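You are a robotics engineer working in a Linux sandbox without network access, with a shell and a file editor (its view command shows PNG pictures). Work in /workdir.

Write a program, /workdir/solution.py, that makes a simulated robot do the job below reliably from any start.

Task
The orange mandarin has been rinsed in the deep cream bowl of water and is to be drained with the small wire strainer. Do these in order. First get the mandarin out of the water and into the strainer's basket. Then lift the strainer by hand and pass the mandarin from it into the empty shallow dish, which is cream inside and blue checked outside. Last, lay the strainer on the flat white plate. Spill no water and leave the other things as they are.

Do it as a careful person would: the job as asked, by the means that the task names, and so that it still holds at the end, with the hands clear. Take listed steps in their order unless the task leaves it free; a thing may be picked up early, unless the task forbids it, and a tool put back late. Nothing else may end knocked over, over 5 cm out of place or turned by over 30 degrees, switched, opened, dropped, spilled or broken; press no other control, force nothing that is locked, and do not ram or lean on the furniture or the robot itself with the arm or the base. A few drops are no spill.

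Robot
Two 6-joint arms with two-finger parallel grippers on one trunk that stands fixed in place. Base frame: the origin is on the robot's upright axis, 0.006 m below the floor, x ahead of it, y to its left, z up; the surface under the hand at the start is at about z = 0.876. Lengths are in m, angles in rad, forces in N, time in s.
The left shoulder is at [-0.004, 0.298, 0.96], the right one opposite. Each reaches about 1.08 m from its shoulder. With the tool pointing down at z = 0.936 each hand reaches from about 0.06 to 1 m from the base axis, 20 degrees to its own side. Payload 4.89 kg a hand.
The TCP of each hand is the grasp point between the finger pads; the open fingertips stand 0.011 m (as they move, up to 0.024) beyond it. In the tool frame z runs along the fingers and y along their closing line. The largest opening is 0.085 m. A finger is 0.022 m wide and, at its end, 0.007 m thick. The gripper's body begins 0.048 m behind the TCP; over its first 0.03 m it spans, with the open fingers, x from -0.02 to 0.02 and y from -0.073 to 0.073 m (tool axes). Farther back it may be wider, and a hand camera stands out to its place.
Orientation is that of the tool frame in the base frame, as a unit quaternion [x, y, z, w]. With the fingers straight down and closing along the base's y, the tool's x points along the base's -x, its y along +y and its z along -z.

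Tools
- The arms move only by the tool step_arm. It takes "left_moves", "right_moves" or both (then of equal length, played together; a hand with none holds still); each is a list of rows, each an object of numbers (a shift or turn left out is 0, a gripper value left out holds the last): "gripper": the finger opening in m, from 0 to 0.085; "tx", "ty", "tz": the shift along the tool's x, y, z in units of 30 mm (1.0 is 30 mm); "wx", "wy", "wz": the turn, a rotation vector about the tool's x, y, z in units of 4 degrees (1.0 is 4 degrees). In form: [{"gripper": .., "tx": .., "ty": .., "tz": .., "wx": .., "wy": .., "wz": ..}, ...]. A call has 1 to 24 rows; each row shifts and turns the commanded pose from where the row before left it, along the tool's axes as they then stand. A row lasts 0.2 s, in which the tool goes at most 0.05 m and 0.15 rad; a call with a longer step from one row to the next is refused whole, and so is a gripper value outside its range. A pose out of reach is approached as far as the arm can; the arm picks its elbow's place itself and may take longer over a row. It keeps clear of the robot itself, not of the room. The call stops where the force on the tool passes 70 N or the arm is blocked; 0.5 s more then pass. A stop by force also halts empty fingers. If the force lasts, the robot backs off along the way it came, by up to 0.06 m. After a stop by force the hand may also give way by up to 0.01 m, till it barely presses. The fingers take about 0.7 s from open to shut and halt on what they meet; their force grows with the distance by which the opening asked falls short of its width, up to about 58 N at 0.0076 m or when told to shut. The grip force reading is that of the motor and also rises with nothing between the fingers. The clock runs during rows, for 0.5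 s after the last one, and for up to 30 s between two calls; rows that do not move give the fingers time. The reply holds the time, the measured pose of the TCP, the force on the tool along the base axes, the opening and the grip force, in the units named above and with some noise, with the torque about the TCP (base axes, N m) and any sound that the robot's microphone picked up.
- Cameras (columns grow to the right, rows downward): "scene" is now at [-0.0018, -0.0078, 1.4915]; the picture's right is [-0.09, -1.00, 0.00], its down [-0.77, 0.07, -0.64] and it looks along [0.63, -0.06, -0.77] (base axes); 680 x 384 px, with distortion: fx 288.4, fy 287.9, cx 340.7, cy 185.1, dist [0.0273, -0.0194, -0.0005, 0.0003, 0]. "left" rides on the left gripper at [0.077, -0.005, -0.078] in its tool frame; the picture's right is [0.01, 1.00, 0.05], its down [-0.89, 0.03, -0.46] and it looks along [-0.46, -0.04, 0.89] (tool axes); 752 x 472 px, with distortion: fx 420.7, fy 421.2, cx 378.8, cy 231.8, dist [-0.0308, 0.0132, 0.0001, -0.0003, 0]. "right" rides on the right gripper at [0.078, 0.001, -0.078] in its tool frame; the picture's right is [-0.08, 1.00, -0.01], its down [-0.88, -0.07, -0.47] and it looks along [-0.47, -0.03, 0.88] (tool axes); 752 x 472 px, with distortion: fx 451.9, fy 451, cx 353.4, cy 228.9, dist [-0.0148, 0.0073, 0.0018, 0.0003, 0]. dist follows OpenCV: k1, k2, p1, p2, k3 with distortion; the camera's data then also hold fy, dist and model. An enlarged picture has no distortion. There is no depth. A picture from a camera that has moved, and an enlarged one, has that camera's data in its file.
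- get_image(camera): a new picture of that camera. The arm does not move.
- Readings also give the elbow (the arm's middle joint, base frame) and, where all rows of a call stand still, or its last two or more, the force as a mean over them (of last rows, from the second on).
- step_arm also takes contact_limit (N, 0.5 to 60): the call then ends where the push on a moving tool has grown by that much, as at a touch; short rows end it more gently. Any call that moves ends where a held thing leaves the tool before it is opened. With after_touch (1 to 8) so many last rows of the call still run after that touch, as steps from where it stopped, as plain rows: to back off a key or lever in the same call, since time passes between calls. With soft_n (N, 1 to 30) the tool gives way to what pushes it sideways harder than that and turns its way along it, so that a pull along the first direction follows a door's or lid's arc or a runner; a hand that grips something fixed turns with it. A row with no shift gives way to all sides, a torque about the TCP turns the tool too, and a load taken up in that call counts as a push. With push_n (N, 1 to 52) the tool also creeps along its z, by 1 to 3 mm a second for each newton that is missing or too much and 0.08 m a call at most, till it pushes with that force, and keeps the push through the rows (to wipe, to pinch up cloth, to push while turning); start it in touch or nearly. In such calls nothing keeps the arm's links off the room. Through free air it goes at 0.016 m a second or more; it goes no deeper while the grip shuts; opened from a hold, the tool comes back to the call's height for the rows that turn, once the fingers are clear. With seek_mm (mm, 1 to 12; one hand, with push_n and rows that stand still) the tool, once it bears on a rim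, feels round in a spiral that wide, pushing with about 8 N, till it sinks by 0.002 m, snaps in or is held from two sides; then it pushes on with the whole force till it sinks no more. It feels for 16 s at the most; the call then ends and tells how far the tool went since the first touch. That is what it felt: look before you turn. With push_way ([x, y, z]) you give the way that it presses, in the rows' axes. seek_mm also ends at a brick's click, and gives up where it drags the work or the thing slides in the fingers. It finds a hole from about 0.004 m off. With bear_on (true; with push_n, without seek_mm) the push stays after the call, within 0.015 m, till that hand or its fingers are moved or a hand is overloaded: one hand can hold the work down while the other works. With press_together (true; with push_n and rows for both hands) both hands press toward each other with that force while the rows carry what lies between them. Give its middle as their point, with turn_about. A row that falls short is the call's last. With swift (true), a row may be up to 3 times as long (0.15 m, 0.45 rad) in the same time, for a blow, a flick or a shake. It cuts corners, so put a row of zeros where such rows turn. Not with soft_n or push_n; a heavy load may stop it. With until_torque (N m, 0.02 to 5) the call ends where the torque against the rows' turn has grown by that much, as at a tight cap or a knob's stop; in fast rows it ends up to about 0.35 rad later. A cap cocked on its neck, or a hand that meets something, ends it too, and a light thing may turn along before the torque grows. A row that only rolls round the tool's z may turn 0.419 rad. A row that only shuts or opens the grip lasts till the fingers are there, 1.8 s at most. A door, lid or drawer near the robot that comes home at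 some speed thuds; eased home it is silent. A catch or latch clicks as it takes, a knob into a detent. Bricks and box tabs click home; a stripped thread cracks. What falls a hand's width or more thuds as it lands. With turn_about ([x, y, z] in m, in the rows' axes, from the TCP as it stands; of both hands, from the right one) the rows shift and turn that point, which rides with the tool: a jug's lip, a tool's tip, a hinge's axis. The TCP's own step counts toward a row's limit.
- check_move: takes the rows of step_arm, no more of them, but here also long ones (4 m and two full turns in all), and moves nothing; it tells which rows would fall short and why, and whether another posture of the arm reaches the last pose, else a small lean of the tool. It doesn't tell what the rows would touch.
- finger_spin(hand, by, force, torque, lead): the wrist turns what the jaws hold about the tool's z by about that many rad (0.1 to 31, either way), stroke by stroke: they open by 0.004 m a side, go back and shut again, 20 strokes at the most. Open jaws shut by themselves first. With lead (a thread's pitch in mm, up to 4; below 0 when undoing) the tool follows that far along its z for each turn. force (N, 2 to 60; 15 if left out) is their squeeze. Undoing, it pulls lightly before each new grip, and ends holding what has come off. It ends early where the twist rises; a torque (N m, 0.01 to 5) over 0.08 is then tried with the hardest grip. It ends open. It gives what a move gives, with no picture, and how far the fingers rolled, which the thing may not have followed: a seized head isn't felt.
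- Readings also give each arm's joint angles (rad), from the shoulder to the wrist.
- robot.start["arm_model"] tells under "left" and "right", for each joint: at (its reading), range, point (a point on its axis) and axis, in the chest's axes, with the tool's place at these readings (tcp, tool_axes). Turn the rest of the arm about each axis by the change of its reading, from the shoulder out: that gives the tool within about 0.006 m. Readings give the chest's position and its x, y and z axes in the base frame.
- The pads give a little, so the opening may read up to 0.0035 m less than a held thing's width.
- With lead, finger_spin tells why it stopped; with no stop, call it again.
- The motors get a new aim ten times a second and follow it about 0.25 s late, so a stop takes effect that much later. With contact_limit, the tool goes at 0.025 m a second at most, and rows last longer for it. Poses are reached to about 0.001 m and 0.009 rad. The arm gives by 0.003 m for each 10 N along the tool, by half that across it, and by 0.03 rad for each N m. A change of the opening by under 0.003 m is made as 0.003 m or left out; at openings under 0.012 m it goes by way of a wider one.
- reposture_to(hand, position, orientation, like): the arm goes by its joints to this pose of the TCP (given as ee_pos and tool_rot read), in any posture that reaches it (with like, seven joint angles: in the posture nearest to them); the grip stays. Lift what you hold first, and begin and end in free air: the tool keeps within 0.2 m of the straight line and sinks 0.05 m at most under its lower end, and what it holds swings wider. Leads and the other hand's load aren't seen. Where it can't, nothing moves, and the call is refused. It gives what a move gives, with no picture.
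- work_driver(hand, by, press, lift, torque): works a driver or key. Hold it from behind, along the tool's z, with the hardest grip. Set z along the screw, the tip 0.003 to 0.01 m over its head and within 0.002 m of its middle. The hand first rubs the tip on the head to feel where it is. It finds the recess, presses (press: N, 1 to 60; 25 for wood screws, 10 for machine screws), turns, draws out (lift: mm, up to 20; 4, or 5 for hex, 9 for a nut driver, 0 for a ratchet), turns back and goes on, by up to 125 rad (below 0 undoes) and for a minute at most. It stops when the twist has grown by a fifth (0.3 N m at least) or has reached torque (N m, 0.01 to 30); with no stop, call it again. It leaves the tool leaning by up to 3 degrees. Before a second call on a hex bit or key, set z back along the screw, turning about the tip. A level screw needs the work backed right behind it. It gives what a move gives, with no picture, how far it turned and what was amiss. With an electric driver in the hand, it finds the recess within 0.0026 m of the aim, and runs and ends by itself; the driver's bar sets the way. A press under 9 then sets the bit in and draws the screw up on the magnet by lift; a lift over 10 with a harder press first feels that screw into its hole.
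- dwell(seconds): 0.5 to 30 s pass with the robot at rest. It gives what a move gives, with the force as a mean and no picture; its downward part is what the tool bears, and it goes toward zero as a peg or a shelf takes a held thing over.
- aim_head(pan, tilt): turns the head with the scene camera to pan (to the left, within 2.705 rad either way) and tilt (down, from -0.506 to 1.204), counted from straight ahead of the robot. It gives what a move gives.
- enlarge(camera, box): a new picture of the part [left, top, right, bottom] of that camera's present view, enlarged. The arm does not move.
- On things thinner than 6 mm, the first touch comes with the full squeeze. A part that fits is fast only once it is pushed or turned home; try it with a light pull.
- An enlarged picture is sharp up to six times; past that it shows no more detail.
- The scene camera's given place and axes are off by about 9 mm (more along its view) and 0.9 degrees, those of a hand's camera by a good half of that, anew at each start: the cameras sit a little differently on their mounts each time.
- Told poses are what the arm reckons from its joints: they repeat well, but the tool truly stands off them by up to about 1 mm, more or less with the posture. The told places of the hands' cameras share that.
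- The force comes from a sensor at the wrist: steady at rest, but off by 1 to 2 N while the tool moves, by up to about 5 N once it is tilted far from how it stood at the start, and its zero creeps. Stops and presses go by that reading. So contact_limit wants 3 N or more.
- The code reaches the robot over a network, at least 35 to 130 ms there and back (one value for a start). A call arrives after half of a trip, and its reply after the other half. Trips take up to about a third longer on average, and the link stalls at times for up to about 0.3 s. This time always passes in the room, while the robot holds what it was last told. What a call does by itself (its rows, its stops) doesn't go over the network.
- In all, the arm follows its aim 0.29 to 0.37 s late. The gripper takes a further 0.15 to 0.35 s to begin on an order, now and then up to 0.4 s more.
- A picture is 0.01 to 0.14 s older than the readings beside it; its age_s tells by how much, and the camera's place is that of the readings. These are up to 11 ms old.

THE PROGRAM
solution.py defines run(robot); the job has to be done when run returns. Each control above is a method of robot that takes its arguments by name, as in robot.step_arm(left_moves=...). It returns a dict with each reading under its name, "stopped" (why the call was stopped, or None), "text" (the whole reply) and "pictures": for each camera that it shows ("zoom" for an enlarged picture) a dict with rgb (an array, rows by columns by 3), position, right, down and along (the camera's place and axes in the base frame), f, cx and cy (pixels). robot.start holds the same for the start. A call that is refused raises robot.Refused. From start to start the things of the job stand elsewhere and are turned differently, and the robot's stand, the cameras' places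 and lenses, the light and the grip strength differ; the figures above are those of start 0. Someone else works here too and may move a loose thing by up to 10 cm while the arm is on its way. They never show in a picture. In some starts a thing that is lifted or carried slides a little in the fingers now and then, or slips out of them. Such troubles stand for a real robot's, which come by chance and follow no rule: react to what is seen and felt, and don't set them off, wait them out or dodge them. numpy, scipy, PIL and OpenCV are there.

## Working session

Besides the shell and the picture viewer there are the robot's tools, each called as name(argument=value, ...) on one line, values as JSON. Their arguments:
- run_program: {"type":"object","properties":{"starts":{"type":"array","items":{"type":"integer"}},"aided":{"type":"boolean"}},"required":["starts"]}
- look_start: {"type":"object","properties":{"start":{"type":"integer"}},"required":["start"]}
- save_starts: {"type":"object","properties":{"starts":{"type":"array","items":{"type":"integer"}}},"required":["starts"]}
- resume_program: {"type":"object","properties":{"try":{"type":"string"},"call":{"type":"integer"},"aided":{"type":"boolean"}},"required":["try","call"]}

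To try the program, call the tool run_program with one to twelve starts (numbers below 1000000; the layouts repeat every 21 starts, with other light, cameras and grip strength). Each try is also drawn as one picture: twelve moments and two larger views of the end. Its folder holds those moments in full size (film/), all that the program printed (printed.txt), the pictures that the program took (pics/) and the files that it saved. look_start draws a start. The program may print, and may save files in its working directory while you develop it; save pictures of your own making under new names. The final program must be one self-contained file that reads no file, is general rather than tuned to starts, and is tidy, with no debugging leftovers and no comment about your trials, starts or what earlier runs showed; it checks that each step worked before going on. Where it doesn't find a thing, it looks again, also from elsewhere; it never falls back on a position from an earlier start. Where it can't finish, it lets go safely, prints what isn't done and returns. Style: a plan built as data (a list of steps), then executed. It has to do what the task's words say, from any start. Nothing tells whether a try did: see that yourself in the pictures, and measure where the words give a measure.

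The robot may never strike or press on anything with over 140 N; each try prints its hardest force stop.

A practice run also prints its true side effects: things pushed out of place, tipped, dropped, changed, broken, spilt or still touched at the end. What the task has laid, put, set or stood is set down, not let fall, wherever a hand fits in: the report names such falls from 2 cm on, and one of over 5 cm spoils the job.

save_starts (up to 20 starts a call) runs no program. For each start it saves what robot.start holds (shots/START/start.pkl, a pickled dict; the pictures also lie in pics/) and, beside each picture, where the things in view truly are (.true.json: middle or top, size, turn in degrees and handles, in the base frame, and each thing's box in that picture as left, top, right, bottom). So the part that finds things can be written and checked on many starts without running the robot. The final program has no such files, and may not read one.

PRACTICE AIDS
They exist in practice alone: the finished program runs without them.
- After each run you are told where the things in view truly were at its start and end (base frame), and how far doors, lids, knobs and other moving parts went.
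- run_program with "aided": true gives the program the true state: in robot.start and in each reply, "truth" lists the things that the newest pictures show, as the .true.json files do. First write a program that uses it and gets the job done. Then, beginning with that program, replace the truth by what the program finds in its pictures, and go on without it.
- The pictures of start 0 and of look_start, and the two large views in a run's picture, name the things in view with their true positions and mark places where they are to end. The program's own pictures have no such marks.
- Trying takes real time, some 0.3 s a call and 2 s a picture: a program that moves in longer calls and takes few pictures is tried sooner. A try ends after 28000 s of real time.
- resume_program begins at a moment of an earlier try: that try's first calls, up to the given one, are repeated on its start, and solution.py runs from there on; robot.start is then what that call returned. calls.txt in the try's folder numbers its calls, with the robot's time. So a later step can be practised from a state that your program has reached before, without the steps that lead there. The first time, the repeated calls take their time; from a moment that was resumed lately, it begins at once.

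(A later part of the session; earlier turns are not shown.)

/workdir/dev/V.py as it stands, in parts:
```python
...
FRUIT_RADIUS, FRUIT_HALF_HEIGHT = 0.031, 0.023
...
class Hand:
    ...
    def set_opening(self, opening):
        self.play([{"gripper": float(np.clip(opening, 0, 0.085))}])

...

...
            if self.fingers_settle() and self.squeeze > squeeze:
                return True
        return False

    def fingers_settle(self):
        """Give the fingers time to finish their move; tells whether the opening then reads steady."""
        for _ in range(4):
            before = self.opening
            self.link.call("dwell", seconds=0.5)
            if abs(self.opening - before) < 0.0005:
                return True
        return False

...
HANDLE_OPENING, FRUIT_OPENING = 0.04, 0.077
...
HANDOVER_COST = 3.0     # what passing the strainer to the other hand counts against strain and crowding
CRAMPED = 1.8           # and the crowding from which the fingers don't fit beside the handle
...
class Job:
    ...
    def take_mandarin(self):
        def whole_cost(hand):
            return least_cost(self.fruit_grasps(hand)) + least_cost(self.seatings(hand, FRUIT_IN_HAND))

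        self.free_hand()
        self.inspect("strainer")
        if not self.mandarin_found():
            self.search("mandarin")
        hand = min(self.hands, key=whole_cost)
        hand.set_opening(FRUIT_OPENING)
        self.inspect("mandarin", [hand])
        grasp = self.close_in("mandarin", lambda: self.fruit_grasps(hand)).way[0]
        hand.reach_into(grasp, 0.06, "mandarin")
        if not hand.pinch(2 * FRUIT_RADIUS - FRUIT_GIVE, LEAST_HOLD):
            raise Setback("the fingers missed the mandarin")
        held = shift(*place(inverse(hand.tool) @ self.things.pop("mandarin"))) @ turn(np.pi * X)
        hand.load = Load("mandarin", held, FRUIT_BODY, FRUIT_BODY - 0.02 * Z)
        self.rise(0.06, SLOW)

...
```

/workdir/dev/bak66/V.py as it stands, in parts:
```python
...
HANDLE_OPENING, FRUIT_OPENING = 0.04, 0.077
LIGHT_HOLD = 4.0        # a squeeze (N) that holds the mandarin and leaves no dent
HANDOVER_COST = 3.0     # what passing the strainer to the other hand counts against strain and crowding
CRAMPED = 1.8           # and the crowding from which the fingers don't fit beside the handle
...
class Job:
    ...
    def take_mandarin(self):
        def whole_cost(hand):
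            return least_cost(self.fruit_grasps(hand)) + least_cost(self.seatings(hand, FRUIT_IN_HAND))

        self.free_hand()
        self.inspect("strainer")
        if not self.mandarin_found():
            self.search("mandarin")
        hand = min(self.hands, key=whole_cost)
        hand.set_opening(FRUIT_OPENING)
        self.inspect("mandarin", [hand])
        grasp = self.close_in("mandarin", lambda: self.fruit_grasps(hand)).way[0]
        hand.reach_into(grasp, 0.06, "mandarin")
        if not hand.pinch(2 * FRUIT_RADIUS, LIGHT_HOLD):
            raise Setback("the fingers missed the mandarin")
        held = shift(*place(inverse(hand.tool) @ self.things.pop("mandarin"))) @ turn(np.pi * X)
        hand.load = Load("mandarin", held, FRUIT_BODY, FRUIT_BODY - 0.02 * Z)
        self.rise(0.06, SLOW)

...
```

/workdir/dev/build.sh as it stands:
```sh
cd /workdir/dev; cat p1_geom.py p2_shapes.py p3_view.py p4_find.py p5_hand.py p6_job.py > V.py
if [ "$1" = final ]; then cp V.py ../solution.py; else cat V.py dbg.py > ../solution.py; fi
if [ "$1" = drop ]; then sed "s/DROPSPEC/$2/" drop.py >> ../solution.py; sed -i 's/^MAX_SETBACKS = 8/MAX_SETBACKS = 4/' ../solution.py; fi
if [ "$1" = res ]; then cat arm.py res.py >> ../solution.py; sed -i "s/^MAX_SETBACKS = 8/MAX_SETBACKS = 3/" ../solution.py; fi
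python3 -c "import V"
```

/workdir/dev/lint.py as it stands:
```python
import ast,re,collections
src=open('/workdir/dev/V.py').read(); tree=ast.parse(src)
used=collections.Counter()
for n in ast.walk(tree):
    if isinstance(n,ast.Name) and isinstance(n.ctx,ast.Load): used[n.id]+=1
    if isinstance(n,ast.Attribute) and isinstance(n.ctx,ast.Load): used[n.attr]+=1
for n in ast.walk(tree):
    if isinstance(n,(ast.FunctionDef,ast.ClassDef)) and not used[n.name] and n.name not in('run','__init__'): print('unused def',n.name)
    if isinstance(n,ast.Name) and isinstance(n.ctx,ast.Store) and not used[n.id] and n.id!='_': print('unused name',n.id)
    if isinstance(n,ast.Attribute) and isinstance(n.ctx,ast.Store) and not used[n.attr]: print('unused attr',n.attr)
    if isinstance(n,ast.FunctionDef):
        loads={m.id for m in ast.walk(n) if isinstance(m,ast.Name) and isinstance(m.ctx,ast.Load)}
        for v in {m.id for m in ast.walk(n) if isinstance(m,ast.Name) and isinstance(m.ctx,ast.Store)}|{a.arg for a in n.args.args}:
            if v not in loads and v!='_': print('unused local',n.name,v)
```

```bash
cd /workdir/dev; python3 - <<'E'
p=open('p5_hand.py').read()
a=p.index("    def pinch(self"); b=p.index("    def fingers_settle")
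p=p[:a]+'''    def pinch(self, opening, squeeze):
        """Close in one stroke, and farther if the grip doesn't steadily squeeze so much; tells whether it does."""
        for narrower in np.arange(opening, 0.8 * opening, -0.003):
            self.set_opening(narrower)
            if self.fingers_settle() and self.squeeze > squeeze:
                return True
        return False

'''+p[b:]
open('p5_hand.py','w').write(p)
j=open('p6_job.py').read()
old1="LIGHT_HOLD = 4.0        # a squeeze (N) that holds the mandarin and leaves no dent\n"
old2="hand.pinch(2 * FRUIT_RADIUS, LIGHT_HOLD)"
assert old1 in j and old2 in j
j=j.replace(old1,"FRUIT_GIVE = 0.008      # peel, pads and jaws all give, so the opening asked lies this far under the mandarin's width\nLEAST_HOLD = 4.0        # the least squeeze (N) that carries the mandarin\n")
j=j.replace(old2,"hand.pinch(2 * FRUIT_RADIUS - FRUIT_GIVE, LEAST_HOLD)")
open('p6_job.py','w').write(j)
E
bash build.sh final; python3 lint.py; awk 'length>120' V.py; grep -n "LIGHT_HOLD" V.py; md5sum V.py ../solution.py; wc -l V.py; mkdir -p bak92; cp p[1-6]_*.py V.py bak92/
```

```text
06fe91fb3abb5e158958547bf6c7f579  V.py
06fe91fb3abb5e158958547bf6c7f579  ../solution.py
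1541 V.py
```

run_program(starts=[2032,2033,2034,2035,2036,2037,2038,2039,2040,2041,2042])

```text
start 2032: the program ran to its end; ended at 310 s after 163 calls; force stops 0; side effects: none; picture: runs/092_start2032/film.png
truly, at the start (base frame, m): mandarin middle [0.494, 0.267, 0.895], turned -77.0 degrees; tea strainer middle [0.566, -0.207, 0.887], turned 128.0 degrees; checked dish middle [0.565, 0.003, 0.879], turned 162.0 degrees; side plate middle [0.808, 0.325, 0.874], turned -88.0 degrees; cereal bowl middle [0.494, 0.267, 0.898], turned -77.0 degrees; tea bag middle [0.681, 0.24, 0.867]; tea bag middle [0.678, 0.305, 0.867]; sponge middle [0.748, -0.359, 0.88]; enamel mug middle [0.738, 0.095, 0.904], turned -147.0 degrees; milk pan middle [0.854, -0.265, 0.91], turned 69.0 degrees; enamel mug middle [0.711, -0.04, 0.904], turned -85.0 degrees; linen drawer middle [0.589, -0.209, 0.734], slid to 0.0 (shut 0.0, open 0.36)
truly, at the end (base frame, m): mandarin middle [0.543, 0.007, 0.892], turned 162.0 degrees; tea strainer middle [0.806, 0.331, 0.897], turned -75.0 degrees; checked dish middle [0.563, 0.015, 0.879], turned 159.0 degrees; side plate middle [0.808, 0.324, 0.874], turned -88.0 degrees; cereal bowl middle [0.494, 0.267, 0.898], turned -77.0 degrees
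truly, parts that move: linen drawer slides from 0 (shut) to 360 (open) mm: 0 at the start, 0 to 0 on the way, 0 at the end; utensil drawer slides from 0 (shut) to 360 (open) mm: 0 at the start, 0 to 0 on the way, 0 at the end; dial turns from 0 (shut) to 355 (open) degrees: 0 at the start, 0 to 0 on the way, 0 at the end; water pump switch turns from 0 (shut) to 48 (open) degrees: 48 at the start, 48 to 48 on the way, 48 at the end; main switch turns from 0 (shut) to 48 (open) degrees: 48 at the start, 48 to 48 on the way, 48 at the end; fridge switch turns from 0 (shut) to 48 (open) degrees: 48 at the start, 48 to 48 on the way, 48 at the end; washing-up liquid pump slides from 0 (shut) to 13 (open) mm: -0 at the start, -0 to -0 on the way, -0 at the end
step: get ready
step: find the mandarin
step: feel the height of the counter
step: find the other things
step: take the mandarin
step: set the mandarin in the basket
step: lift the strainer
step: tip the mandarin into the dish
Setback: stopped in row 22 (right hand): the held thing left the tool; the commanded pose is now the measured one
Setback: the strainer is no longer in the hand
step: take the mandarin
step: set the mandarin in the basket
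step: lift the strainer
Setback: the strainer is out of reach
step: lift the strainer
step: tip the mandarin into the dish
step: take the strainer in a hand that reaches the plate
step: lay the strainer on the plate
step: withdraw the hands
Done.

start 2033: the program ran to its end; ended at 217 s after 118 calls; force stops 0; side effects: none; picture: runs/092_start2033/film.png
truly, at the start (base frame, m): mandarin middle [0.458, 0.098, 0.892], turned -84.0 degrees; tea strainer middle [0.507, -0.33, 0.884], turned 169.0 degrees; checked dish middle [0.423, -0.082, 0.876], turned -21.0 degrees; side plate middle [0.8, 0.267, 0.871], turned -61.0 degrees; cereal bowl middle [0.458, 0.098, 0.895], turned -84.0 degrees; enamel mug middle [0.606, -0.064, 0.901], turned -154.0 degrees; tea bag middle [0.648, 0.054, 0.864]; tea bag middle [0.658, 0.118, 0.864]; enamel mug middle [0.603, -0.197, 0.901], turned 177.0 degrees
truly, at the end (base frame, m): mandarin middle [0.405, -0.086, 0.888], turned -40.0 degrees; tea strainer middle [0.794, 0.274, 0.895], turned -60.0 degrees; checked dish middle [0.423, -0.081, 0.876], turned -21.0 degrees; side plate middle [0.8, 0.267, 0.871], turned -60.0 degrees; sponge middle [0.586, -0.609, 0.877]; draining board middle [0.493, -0.808, 0.866], turned -96.0 degrees; dial middle [0.712, 0.487, 0.909], turned to 0.0 degrees (shut 0.0, open 355.0)
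truly, parts that move: dial turns from 0 (shut) to 355 (open) degrees: 0 at the start, 0 to 0 on the way, 0 at the end; utensil drawer slides from 0 (shut) to 360 (open) mm: 0 at the start, 0 to 0 on the way, 0 at the end; linen drawer slides from 0 (shut) to 360 (open) mm: 0 at the start, 0 to 0 on the way, 0 at the end; main switch turns from 0 (shut) to 48 (open) degrees: 48 at the start, 48 to 48 on the way, 48 at the end; water pump switch turns from 0 (shut) to 48 (open) degrees: 48 at the start, 48 to 48 on the way, 48 at the end; fridge switch turns from 0 (shut) to 48 (open) degrees: 48 at the start, 48 to 48 on the way, 48 at the end; bench light switch turns from 0 (shut) to 48 (open) degrees: 48 at the start, 48 to 48 on the way, 48 at the end; washing-up liquid pump slides from 0 (shut) to 13 (open) mm: -0 at the start, -0 to -0 on the way, -0 at the end
step: get ready
step: find the mandarin
step: feel the height of the counter
step: find the other things
step: take the mandarin
step: set the mandarin in the basket
step: lift the strainer
step: tip the mandarin into the dish
step: take the strainer in a hand that reaches the plate
step: lay the strainer on the plate
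step: withdraw the hands
Done.

start 2034: the program ran to its end; ended at 231 s after 130 calls; force stops 0; side effects: none; picture: runs/092_start2034/film.png
truly, at the start (base frame, m): mandarin middle [0.466, 0.254, 0.903], turned -93.0 degrees; tea strainer middle [0.501, -0.156, 0.895], turned 96.0 degrees; checked dish middle [0.521, 0.063, 0.887], turned -77.0 degrees; side plate middle [0.784, 0.353, 0.882], turned -100.0 degrees; cereal bowl middle [0.466, 0.254, 0.906], turned -93.0 degrees; enamel mug middle [0.72, -0.024, 0.912], turned -124.0 degrees; tea bag middle [0.647, 0.3, 0.875]; tea bag middle [0.651, 0.235, 0.875]; enamel mug middle [0.665, 0.125, 0.912], turned -166.0 degrees; sponge middle [0.73, -0.426, 0.888]; linen drawer middle [0.56, -0.214, 0.742], slid to 0.0 (shut 0.0, open 0.36)
truly, at the end (base frame, m): mandarin middle [0.519, 0.048, 0.899], turned -141.0 degrees; tea strainer middle [0.784, 0.357, 0.906], turned -91.0 degrees; checked dish middle [0.52, 0.062, 0.887], turned -77.0 degrees; side plate middle [0.784, 0.353, 0.882], turned -100.0 degrees; cereal bowl middle [0.466, 0.254, 0.906], turned -93.0 degrees; dial middle [0.649, 0.692, 0.92], turned to 0.0 degrees (shut 0.0, open 355.0)
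truly, parts that move: linen drawer slides from 0 (shut) to 360 (open) mm: 0 at the start, 0 to 0 on the way, 0 at the end; dial turns from 0 (shut) to 355 (open) degrees: 0 at the start, 0 to 0 on the way, 0 at the end; utensil drawer slides from 0 (shut) to 360 (open) mm: 0 at the start, 0 to 0 on the way, 0 at the end; washing-up liquid pump slides from 0 (shut) to 13 (open) mm: -0 at the start, -0 to -0 on the way, -0 at the end
step: get ready
step: find the mandarin
step: feel the height of the counter
step: find the other things
step: take the mandarin
step: set the mandarin in the basket
step: lift the strainer
step: tip the mandarin into the dish
step: take the strainer in a hand that reaches the plate
step: lay the strainer on the plate
step: withdraw the hands
Done.

start 2035: the program ran to its end; ended at 219 s after 122 calls; force stops 0; side effects: none; picture: runs/092_start2035/film.png
truly, at the start (base frame, m): mandarin middle [0.449, 0.269, 0.903], turned -102.0 degrees; tea strainer middle [0.381, -0.136, 0.896], turned 74.0 degrees; checked dish middle [0.454, 0.067, 0.887], turned 17.0 degrees; side plate middle [0.726, 0.503, 0.882], turned -174.0 degrees; cereal bowl middle [0.449, 0.269, 0.906], turned -102.0 degrees; tea bag middle [0.613, 0.302, 0.875]; tea bag middle [0.613, 0.237, 0.875]; enamel mug middle [0.662, 0.157, 0.912], turned 180.0 degrees
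truly, at the end (base frame, m): mandarin middle [0.452, 0.057, 0.899], turned -146.0 degrees; tea strainer middle [0.725, 0.51, 0.906], turned -91.0 degrees; checked dish middle [0.454, 0.068, 0.887], turned 17.0 degrees; side plate middle [0.726, 0.503, 0.882], turned -174.0 degrees; cereal bowl middle [0.449, 0.269, 0.906], turned -102.0 degrees; draining board middle [0.6, -0.64, 0.877], turned -87.0 degrees; tea bag middle [0.613, 0.302, 0.875]; dial middle [0.63, 0.704, 0.92], turned to 0.0 degrees (shut 0.0, open 355.0)
truly, parts that move: dial turns from 0 (shut) to 355 (open) degrees: 0 at the start, 0 to 0 on the way, 0 at the end; utensil drawer slides from 0 (shut) to 360 (open) mm: 0 at the start, 0 to 0 on the way, 0 at the end; linen drawer slides from 0 (shut) to 360 (open) mm: 0 at the start, 0 to 0 on the way, 0 at the end; washing-up liquid pump slides from 0 (shut) to 13 (open) mm: -0 at the start, -0 to -0 on the way, -0 at the end; spray bottle trigger turns from 0 (shut) to 20 (open) degrees: -0 at the start, -0 to -0 on the way, -0 at the end
step: get ready
step: find the mandarin
step: feel the height of the counter
step: find the other things
step: take the mandarin
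step: set the mandarin in the basket
step: lift the strainer
step: tip the mandarin into the dish
step: take the strainer in a hand that reaches the plate
step: lay the strainer on the plate
step: withdraw the hands
Done.

start 2036: the program ran to its end; ended at 217 s after 119 calls; force stops 0; side effects: none; picture: runs/092_start2036/film.png
truly, at the start (base frame, m): mandarin middle [0.492, 0.193, 0.9], turned -107.0 degrees; tea strainer middle [0.431, -0.297, 0.892], turned 45.0 degrees; checked dish middle [0.526, -0.021, 0.884], turned -153.0 degrees; side plate middle [0.824, 0.281, 0.879], turned 50.0 degrees; cereal bowl middle [0.492, 0.193, 0.903], turned -107.0 degrees; tea bag middle [0.674, 0.233, 0.872]; tea bag middle [0.668, 0.168, 0.872]; milk pan middle [0.68, -0.4, 0.917], turned 42.0 degrees; sponge middle [0.653, -0.453, 0.885]; enamel mug middle [0.753, 0.071, 0.909], turned 134.0 degrees; sugar bowl lid middle [0.879, 0.07, 0.947], turned -122.0 degrees; enamel mug middle [0.654, -0.076, 0.909], turned -144.0 degrees; fridge switch middle [0.91, -0.446, 0.938], turned to 48.0 degrees (shut 0.0, open 48.0); bench light switch middle [0.908, -0.492, 0.938], turned to 48.0 degrees (shut 0.0, open 48.0); water pump switch middle [0.912, -0.401, 0.938], turned to 48.0 degrees (shut 0.0, open 48.0); sugar bowl middle [0.879, 0.07, 0.902], turned -122.0 degrees
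truly, at the end (base frame, m): mandarin middle [0.522, -0.03, 0.896], turned 162.0 degrees; tea strainer middle [0.823, 0.288, 0.903], turned -74.0 degrees; checked dish middle [0.529, -0.02, 0.884], turned -154.0 degrees; side plate middle [0.824, 0.281, 0.879], turned 50.0 degrees; draining board middle [0.568, -0.703, 0.874], turned -92.0 degrees; cereal bowl middle [0.492, 0.193, 0.903], turned -107.0 degrees
truly, parts that move: fridge switch turns from 0 (shut) to 48 (open) degrees: 48 at the start, 48 to 48 on the way, 48 at the end; bench light switch turns from 0 (shut) to 48 (open) degrees: 48 at the start, 48 to 48 on the way, 48 at the end; water pump switch turns from 0 (shut) to 48 (open) degrees: 48 at the start, 48 to 48 on the way, 48 at the end; main switch turns from 0 (shut) to 48 (open) degrees: 48 at the start, 48 to 48 on the way, 48 at the end; aisle light switch turns from 0 (shut) to 48 (open) degrees: -0 at the start, -0 to -0 on the way, -0 at the end; utensil drawer slides from 0 (shut) to 360 (open) mm: 0 at the start, 0 to 0 on the way, 0 at the end; dial turns from 0 (shut) to 355 (open) degrees: 0 at the start, 0 to 0 on the way, 0 at the end; linen drawer slides from 0 (shut) to 360 (open) mm: 0 at the start, 0 to 0 on the way, 0 at the end
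step: get ready
step: find the mandarin
step: feel the height of the counter
step: find the other things
step: take the mandarin
step: set the mandarin in the basket
step: lift the strainer
step: tip the mandarin into the dish
step: take the strainer in a hand that reaches the plate
step: lay the strainer on the plate
step: withdraw the hands
Done.

start 2037: the program ran to its end; ended at 228 s after 118 calls; force stops 0; side effects: none; picture: runs/092_start2037/film.png
truly, at the start (base frame, m): mandarin middle [0.522, 0.158, 0.907], turned -112.0 degrees; tea strainer middle [0.492, -0.244, 0.9], turned 100.0 degrees; checked dish middle [0.45, 0.006, 0.891], turned 119.0 degrees; side plate middle [0.885, 0.234, 0.886], turned -120.0 degrees; cereal bowl middle [0.522, 0.158, 0.91], turned -112.0 degrees; enamel mug middle [0.68, -0.111, 0.916], turned -171.0 degrees; sponge middle [0.639, -0.53, 0.892]; enamel mug middle [0.669, 0.007, 0.916], turned 168.0 degrees; linen drawer middle [0.518, -0.287, 0.746], slid to 0.0 (shut 0.0, open 0.36); tea bag middle [0.703, 0.133, 0.879]; tea bag middle [0.713, 0.197, 0.879]; milk pan middle [0.773, -0.453, 0.924], turned 85.0 degrees
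truly, at the end (base frame, m): mandarin middle [0.442, 0.0, 0.903], turned -154.0 degrees; tea strainer middle [0.884, 0.235, 0.91], turned -46.0 degrees; checked dish middle [0.452, 0.006, 0.891], turned 119.0 degrees; side plate middle [0.885, 0.234, 0.886], turned -119.0 degrees; draining board middle [0.546, -0.73, 0.881], turned -96.0 degrees; sponge middle [0.639, -0.53, 0.892]
truly, parts that move: linen drawer slides from 0 (shut) to 360 (open) mm: 0 at the start, 0 to 0 on the way, 0 at the end; utensil drawer slides from 0 (shut) to 360 (open) mm: 0 at the start, 0 to 0 on the way, 0 at the end; dial turns from 0 (shut) to 355 (open) degrees: 0 at the start, 0 to 0 on the way, 0 at the end; washing-up liquid pump slides from 0 (shut) to 13 (open) mm: -0 at the start, -0 to -0 on the way, -0 at the end
step: get ready
step: find the mandarin
step: feel the height of the counter
step: find the other things
step: take the mandarin
step: set the mandarin in the basket
step: lift the strainer
step: tip the mandarin into the dish
step: take the strainer in a hand that reaches the plate
step: lay the strainer on the plate
step: withdraw the hands
Done.

start 2038: the program ran to its end; ended at 228 s after 129 calls; force stops 0; side effects: none; picture: runs/092_start2038/film.png
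truly, at the start (base frame, m): mandarin middle [0.454, 0.226, 0.897], turned -73.0 degrees; tea strainer middle [0.408, -0.219, 0.889], turned 106.0 degrees; checked dish middle [0.405, 0.035, 0.881], turned 99.0 degrees; side plate middle [0.791, 0.32, 0.876], turned 114.0 degrees; cereal bowl middle [0.453, 0.226, 0.9], turned -73.0 degrees; milk pan middle [0.69, -0.419, 0.911], turned 30.0 degrees; tea bag middle [0.641, 0.266, 0.869]; tea bag middle [0.636, 0.201, 0.869]; enamel mug middle [0.705, -0.099, 0.906], turned -125.0 degrees; enamel mug middle [0.672, 0.115, 0.906], turned 134.0 degrees; sponge middle [0.646, -0.489, 0.883]; sugar bowl lid middle [0.796, 0.106, 0.94], turned -133.0 degrees
truly, at the end (base frame, m): mandarin middle [0.404, 0.034, 0.893], turned -19.0 degrees; tea strainer middle [0.795, 0.327, 0.9], turned -105.0 degrees; checked dish middle [0.4, 0.026, 0.881], turned 100.0 degrees; side plate middle [0.791, 0.319, 0.876], turned 114.0 degrees; draining board middle [0.559, -0.672, 0.871], turned -91.0 degrees; cereal bowl middle [0.454, 0.226, 0.9], turned -73.0 degrees; sponge middle [0.646, -0.489, 0.883]
truly, parts that move: utensil drawer slides from 0 (shut) to 360 (open) mm: 0 at the start, 0 to 0 on the way, 0 at the end; dial turns from 0 (shut) to 355 (open) degrees: 0 at the start, 0 to 0 on the way, 0 at the end; linen drawer slides from 0 (shut) to 360 (open) mm: 0 at the start, 0 to 0 on the way, 0 at the end; washing-up liquid pump slides from 0 (shut) to 13 (open) mm: -0 at the start, -0 to -0 on the way, -0 at the end
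step: get ready
step: find the mandarin
step: feel the height of the counter
step: find the other things
step: take the mandarin
step: set the mandarin in the basket
step: lift the strainer
step: tip the mandarin into the dish
step: take the strainer in a hand that reaches the plate
step: lay the strainer on the plate
step: withdraw the hands
Done.

start 2039: the program ran to its end; ended at 181 s after 97 calls; force stops 0; side effects: none; picture: runs/092_start2039/film.png
truly, at the start (base frame, m): mandarin middle [0.533, 0.228, 0.9], turned -91.0 degrees; tea strainer middle [0.57, -0.173, 0.892], turned 39.0 degrees; checked dish middle [0.442, 0.05, 0.884], turned 17.0 degrees; side plate middle [0.793, 0.434, 0.879], turned -40.0 degrees; cereal bowl middle [0.533, 0.228, 0.903], turned -91.0 degrees; enamel mug middle [0.671, 0.124, 0.909], turned 163.0 degrees; tea bag middle [0.697, 0.218, 0.872]; tea bag middle [0.699, 0.283, 0.872]; milk pan middle [0.799, -0.315, 0.916], turned 39.0 degrees; sponge middle [0.713, -0.446, 0.906]; sugar bowl lid middle [0.879, 0.15, 0.95], turned -93.0 degrees; enamel mug middle [0.788, -0.002, 0.909], turned -148.0 degrees; linen drawer middle [0.568, -0.222, 0.739], slid to 0.0 (shut 0.0, open 0.36); sugar bowl middle [0.879, 0.15, 0.903], turned -93.0 degrees
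truly, at the end (base frame, m): mandarin middle [0.444, 0.064, 0.896], turned 88.0 degrees; tea strainer middle [0.79, 0.447, 0.902], turned -75.0 degrees; checked dish middle [0.443, 0.052, 0.884], turned 16.0 degrees; side plate middle [0.793, 0.434, 0.879], turned -40.0 degrees; cereal bowl middle [0.533, 0.228, 0.903], turned -91.0 degrees; draining board middle [0.654, -0.657, 0.874], turned -89.0 degrees
truly, parts that move: linen drawer slides from 0 (shut) to 360 (open) mm: 0 at the start, 0 to 0 on the way, 0 at the end; utensil drawer slides from 0 (shut) to 360 (open) mm: 0 at the start, 0 to 0 on the way, 0 at the end; dial turns from 0 (shut) to 355 (open) degrees: 0 at the start, 0 to 0 on the way, 0 at the end; washing-up liquid pump slides from 0 (shut) to 13 (open) mm: -0 at the start, -0 to -0 on the way, -0 at the end; spray bottle trigger turns from 0 (shut) to 20 (open) degrees: -0 at the start, -0 to -0 on the way, -0 at the end
step: get ready
step: find the mandarin
step: feel the height of the counter
step: find the other things
step: take the mandarin
step: set the mandarin in the basket
step: lift the strainer
step: tip the mandarin into the dish
step: take the strainer in a hand that reaches the plate
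step: lay the strainer on the plate
step: withdraw the hands
Done.

start 2040: the program ran to its end; ended at 204 s after 115 calls; force stops 0; side effects: none; picture: runs/092_start2040/film.png
truly, at the start (base frame, m): mandarin middle [0.457, 0.22, 0.906], turned -83.0 degrees; tea strainer middle [0.532, -0.269, 0.899], turned -171.0 degrees; checked dish middle [0.5, -0.066, 0.89], turned 22.0 degrees; side plate middle [0.676, 0.406, 0.885], turned 159.0 degrees; cereal bowl middle [0.457, 0.22, 0.909], turned -83.0 degrees; sponge middle [0.61, -0.455, 0.891]; enamel mug middle [0.664, 0.078, 0.915], turned 143.0 degrees; enamel mug middle [0.71, -0.06, 0.915], turned -169.0 degrees; milk pan middle [0.796, -0.359, 0.924], turned 46.0 degrees; tea bag middle [0.642, 0.181, 0.878]; tea bag middle [0.646, 0.246, 0.878]; linen drawer middle [0.498, -0.254, 0.746], slid to 0.0 (shut 0.0, open 0.36)
truly, at the end (base frame, m): mandarin middle [0.487, -0.065, 0.902], turned -6.0 degrees; tea strainer middle [0.674, 0.409, 0.909], turned -61.0 degrees; checked dish middle [0.502, -0.065, 0.89], turned 21.0 degrees; side plate middle [0.676, 0.406, 0.885], turned 159.0 degrees; draining board middle [0.569, -0.692, 0.88], turned -90.0 degrees; cereal bowl middle [0.457, 0.22, 0.909], turned -83.0 degrees; sponge middle [0.61, -0.455, 0.891]
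truly, parts that move: linen drawer slides from 0 (shut) to 360 (open) mm: 0 at the start, 0 to 0 on the way, 0 at the end; dial turns from 0 (shut) to 355 (open) degrees: 0 at the start, 0 to 0 on the way, 0 at the end; utensil drawer slides from 0 (shut) to 360 (open) mm: 0 at the start, 0 to 0 on the way, 0 at the end; main switch turns from 0 (shut) to 48 (open) degrees: 48 at the start, 48 to 48 on the way, 48 at the end; water pump switch turns from 0 (shut) to 48 (open) degrees: 48 at the start, 48 to 48 on the way, 48 at the end; fridge switch turns from 0 (shut) to 48 (open) degrees: 48 at the start, 48 to 48 on the way, 48 at the end; bench light switch turns from 0 (shut) to 48 (open) degrees: 48 at the start, 48 to 48 on the way, 48 at the end; aisle light switch turns from 0 (shut) to 48 (open) degrees: -0 at the start, -0 to -0 on the way, -0 at the end
step: get ready
step: find the mandarin
step: feel the height of the counter
step: find the other things
step: take the mandarin
step: set the mandarin in the basket
step: lift the strainer
step: tip the mandarin into the dish
step: take the strainer in a hand that reaches the plate
step: lay the strainer on the plate
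step: withdraw the hands
Done.

start 2041: the program ran to its end; ended at 207 s after 118 calls; force stops 0; side effects: none; picture: runs/092_start2041/film.png
truly, at the start (base frame, m): mandarin middle [0.493, 0.228, 0.9], turned -97.0 degrees; tea strainer middle [0.455, -0.2, 0.893], turned 156.0 degrees; checked dish middle [0.415, 0.047, 0.885], turned 176.0 degrees; side plate middle [0.781, 0.357, 0.879], turned 150.0 degrees; cereal bowl middle [0.493, 0.228, 0.903], turned -97.0 degrees; tea bag middle [0.644, 0.226, 0.872]; tea bag middle [0.645, 0.291, 0.872]; enamel mug middle [0.679, 0.134, 0.909], turned -174.0 degrees; enamel mug middle [0.671, -0.027, 0.909], turned -131.0 degrees; sponge middle [0.647, -0.431, 0.886]; milk pan middle [0.735, -0.305, 0.916], turned 133.0 degrees; sugar bowl lid middle [0.875, 0.133, 0.941], turned -68.0 degrees
truly, at the end (base frame, m): mandarin middle [0.401, 0.032, 0.897], turned 37.0 degrees; tea strainer middle [0.783, 0.365, 0.903], turned -105.0 degrees; checked dish middle [0.413, 0.045, 0.885], turned 176.0 degrees; side plate middle [0.781, 0.357, 0.879], turned 150.0 degrees; cereal bowl middle [0.493, 0.228, 0.903], turned -97.0 degrees; draining board middle [0.621, -0.65, 0.874], turned -87.0 degrees; dial middle [0.623, 0.694, 0.917], turned to 0.0 degrees (shut 0.0, open 355.0)
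truly, parts that move: dial turns from 0 (shut) to 355 (open) degrees: 0 at the start, 0 to 0 on the way, 0 at the end; utensil drawer slides from 0 (shut) to 360 (open) mm: 0 at the start, 0 to 0 on the way, 0 at the end; linen drawer slides from 0 (shut) to 360 (open) mm: 0 at the start, 0 to 0 on the way, 0 at the end; washing-up liquid pump slides from 0 (shut) to 13 (open) mm: -0 at the start, -0 to -0 on the way, -0 at the end
step: get ready
step: find the mandarin
step: feel the height of the counter
step: find the other things
step: take the mandarin
step: set the mandarin in the basket
step: lift the strainer
step: tip the mandarin into the dish
step: take the strainer in a hand that reaches the plate
step: lay the strainer on the plate
step: withdraw the hands
Done.

start 2042: the program ran to its end; ended at 174 s after 100 calls; force stops 0; side effects: none; picture: runs/092_start2042/film.png
truly, at the start (base frame, m): mandarin middle [0.457, 0.228, 0.906], turned -90.0 degrees; tea strainer middle [0.455, -0.231, 0.898], turned 153.0 degrees; checked dish middle [0.43, 0.038, 0.89], turned -72.0 degrees; side plate middle [0.786, 0.272, 0.885], turned -80.0 degrees; sponge middle [0.72, -0.442, 0.891]; cereal bowl middle [0.457, 0.229, 0.909], turned -90.0 degrees; milk pan middle [0.831, -0.348, 0.924], turned 102.0 degrees; enamel mug middle [0.651, -0.013, 0.915], turned -170.0 degrees; enamel mug middle [0.668, 0.147, 0.915], turned 153.0 degrees; linen drawer middle [0.552, -0.229, 0.745], slid to 0.0 (shut 0.0, open 0.36); tea bag middle [0.647, 0.22, 0.878]; kettle lid middle [0.938, -0.14, 0.988], turned 87.0 degrees; tea bag middle [0.644, 0.285, 0.878]; main switch middle [0.964, -0.264, 0.944], turned to 48.0 degrees (shut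 0.0, open 48.0); water pump switch middle [0.968, -0.309, 0.944], turned to 48.0 degrees (shut 0.0, open 48.0); draining board middle [0.669, -0.657, 0.88], turned -84.0 degrees
truly, at the end (base frame, m): mandarin middle [0.421, 0.042, 0.902], turned -28.0 degrees; tea strainer middle [0.783, 0.266, 0.909], turned 61.0 degrees; checked dish middle [0.431, 0.038, 0.89], turned -72.0 degrees; side plate middle [0.786, 0.272, 0.885], turned -80.0 degrees; cereal bowl middle [0.457, 0.228, 0.909], turned -90.0 degrees; dial middle [0.618, 0.664, 0.923], turned to 0.0 degrees (shut 0.0, open 355.0); kitchen timer middle [0.618, 0.664, 0.892], turned -102.0 degrees
truly, parts that move: linen drawer slides from 0 (shut) to 360 (open) mm: 0 at the start, 0 to 0 on the way, 0 at the end; main switch turns from 0 (shut) to 48 (open) degrees: 48 at the start, 48 to 48 on the way, 48 at the end; water pump switch turns from 0 (shut) to 48 (open) degrees: 48 at the start, 48 to 48 on the way, 48 at the end; dial turns from 0 (shut) to 355 (open) degrees: 0 at the start, 0 to 0 on the way, 0 at the end; fridge switch turns from 0 (shut) to 48 (open) degrees: 48 at the start, 48 to 48 on the way, 48 at the end; utensil drawer slides from 0 (shut) to 360 (open) mm: 0 at the start, 0 to 0 on the way, 0 at the end; washing-up liquid pump slides from 0 (shut) to 13 (open) mm: -0 at the start, -0 to -0 on the way, -0 at the end
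step: get ready
step: find the mandarin
step: feel the height of the counter
step: find the other things
step: take the mandarin
step: set the mandarin in the basket
step: lift the strainer
step: tip the mandarin into the dish
step: take the strainer in a hand that reaches the plate
step: lay the strainer on the plate
step: withdraw the hands
Done.
```

```bash
cd /workdir && md5sum solution.py dev/V.py && wc -l solution.py && ls runs | tail -15 && ls runs/092_start2032
```

```text
06fe91fb3abb5e158958547bf6c7f579  solution.py
06fe91fb3abb5e158958547bf6c7f579  dev/V.py
1541 solution.py
088_start2027
089_start2022
090_start2031
091_start2031
092_start2032
092_start2033
092_start2034
092_start2035
092_start2036
092_start2037
092_start2038
092_start2039
092_start2040
092_start2041
092_start2042
calls.txt
film
film.png
pics
printed.txt
solution.py
```

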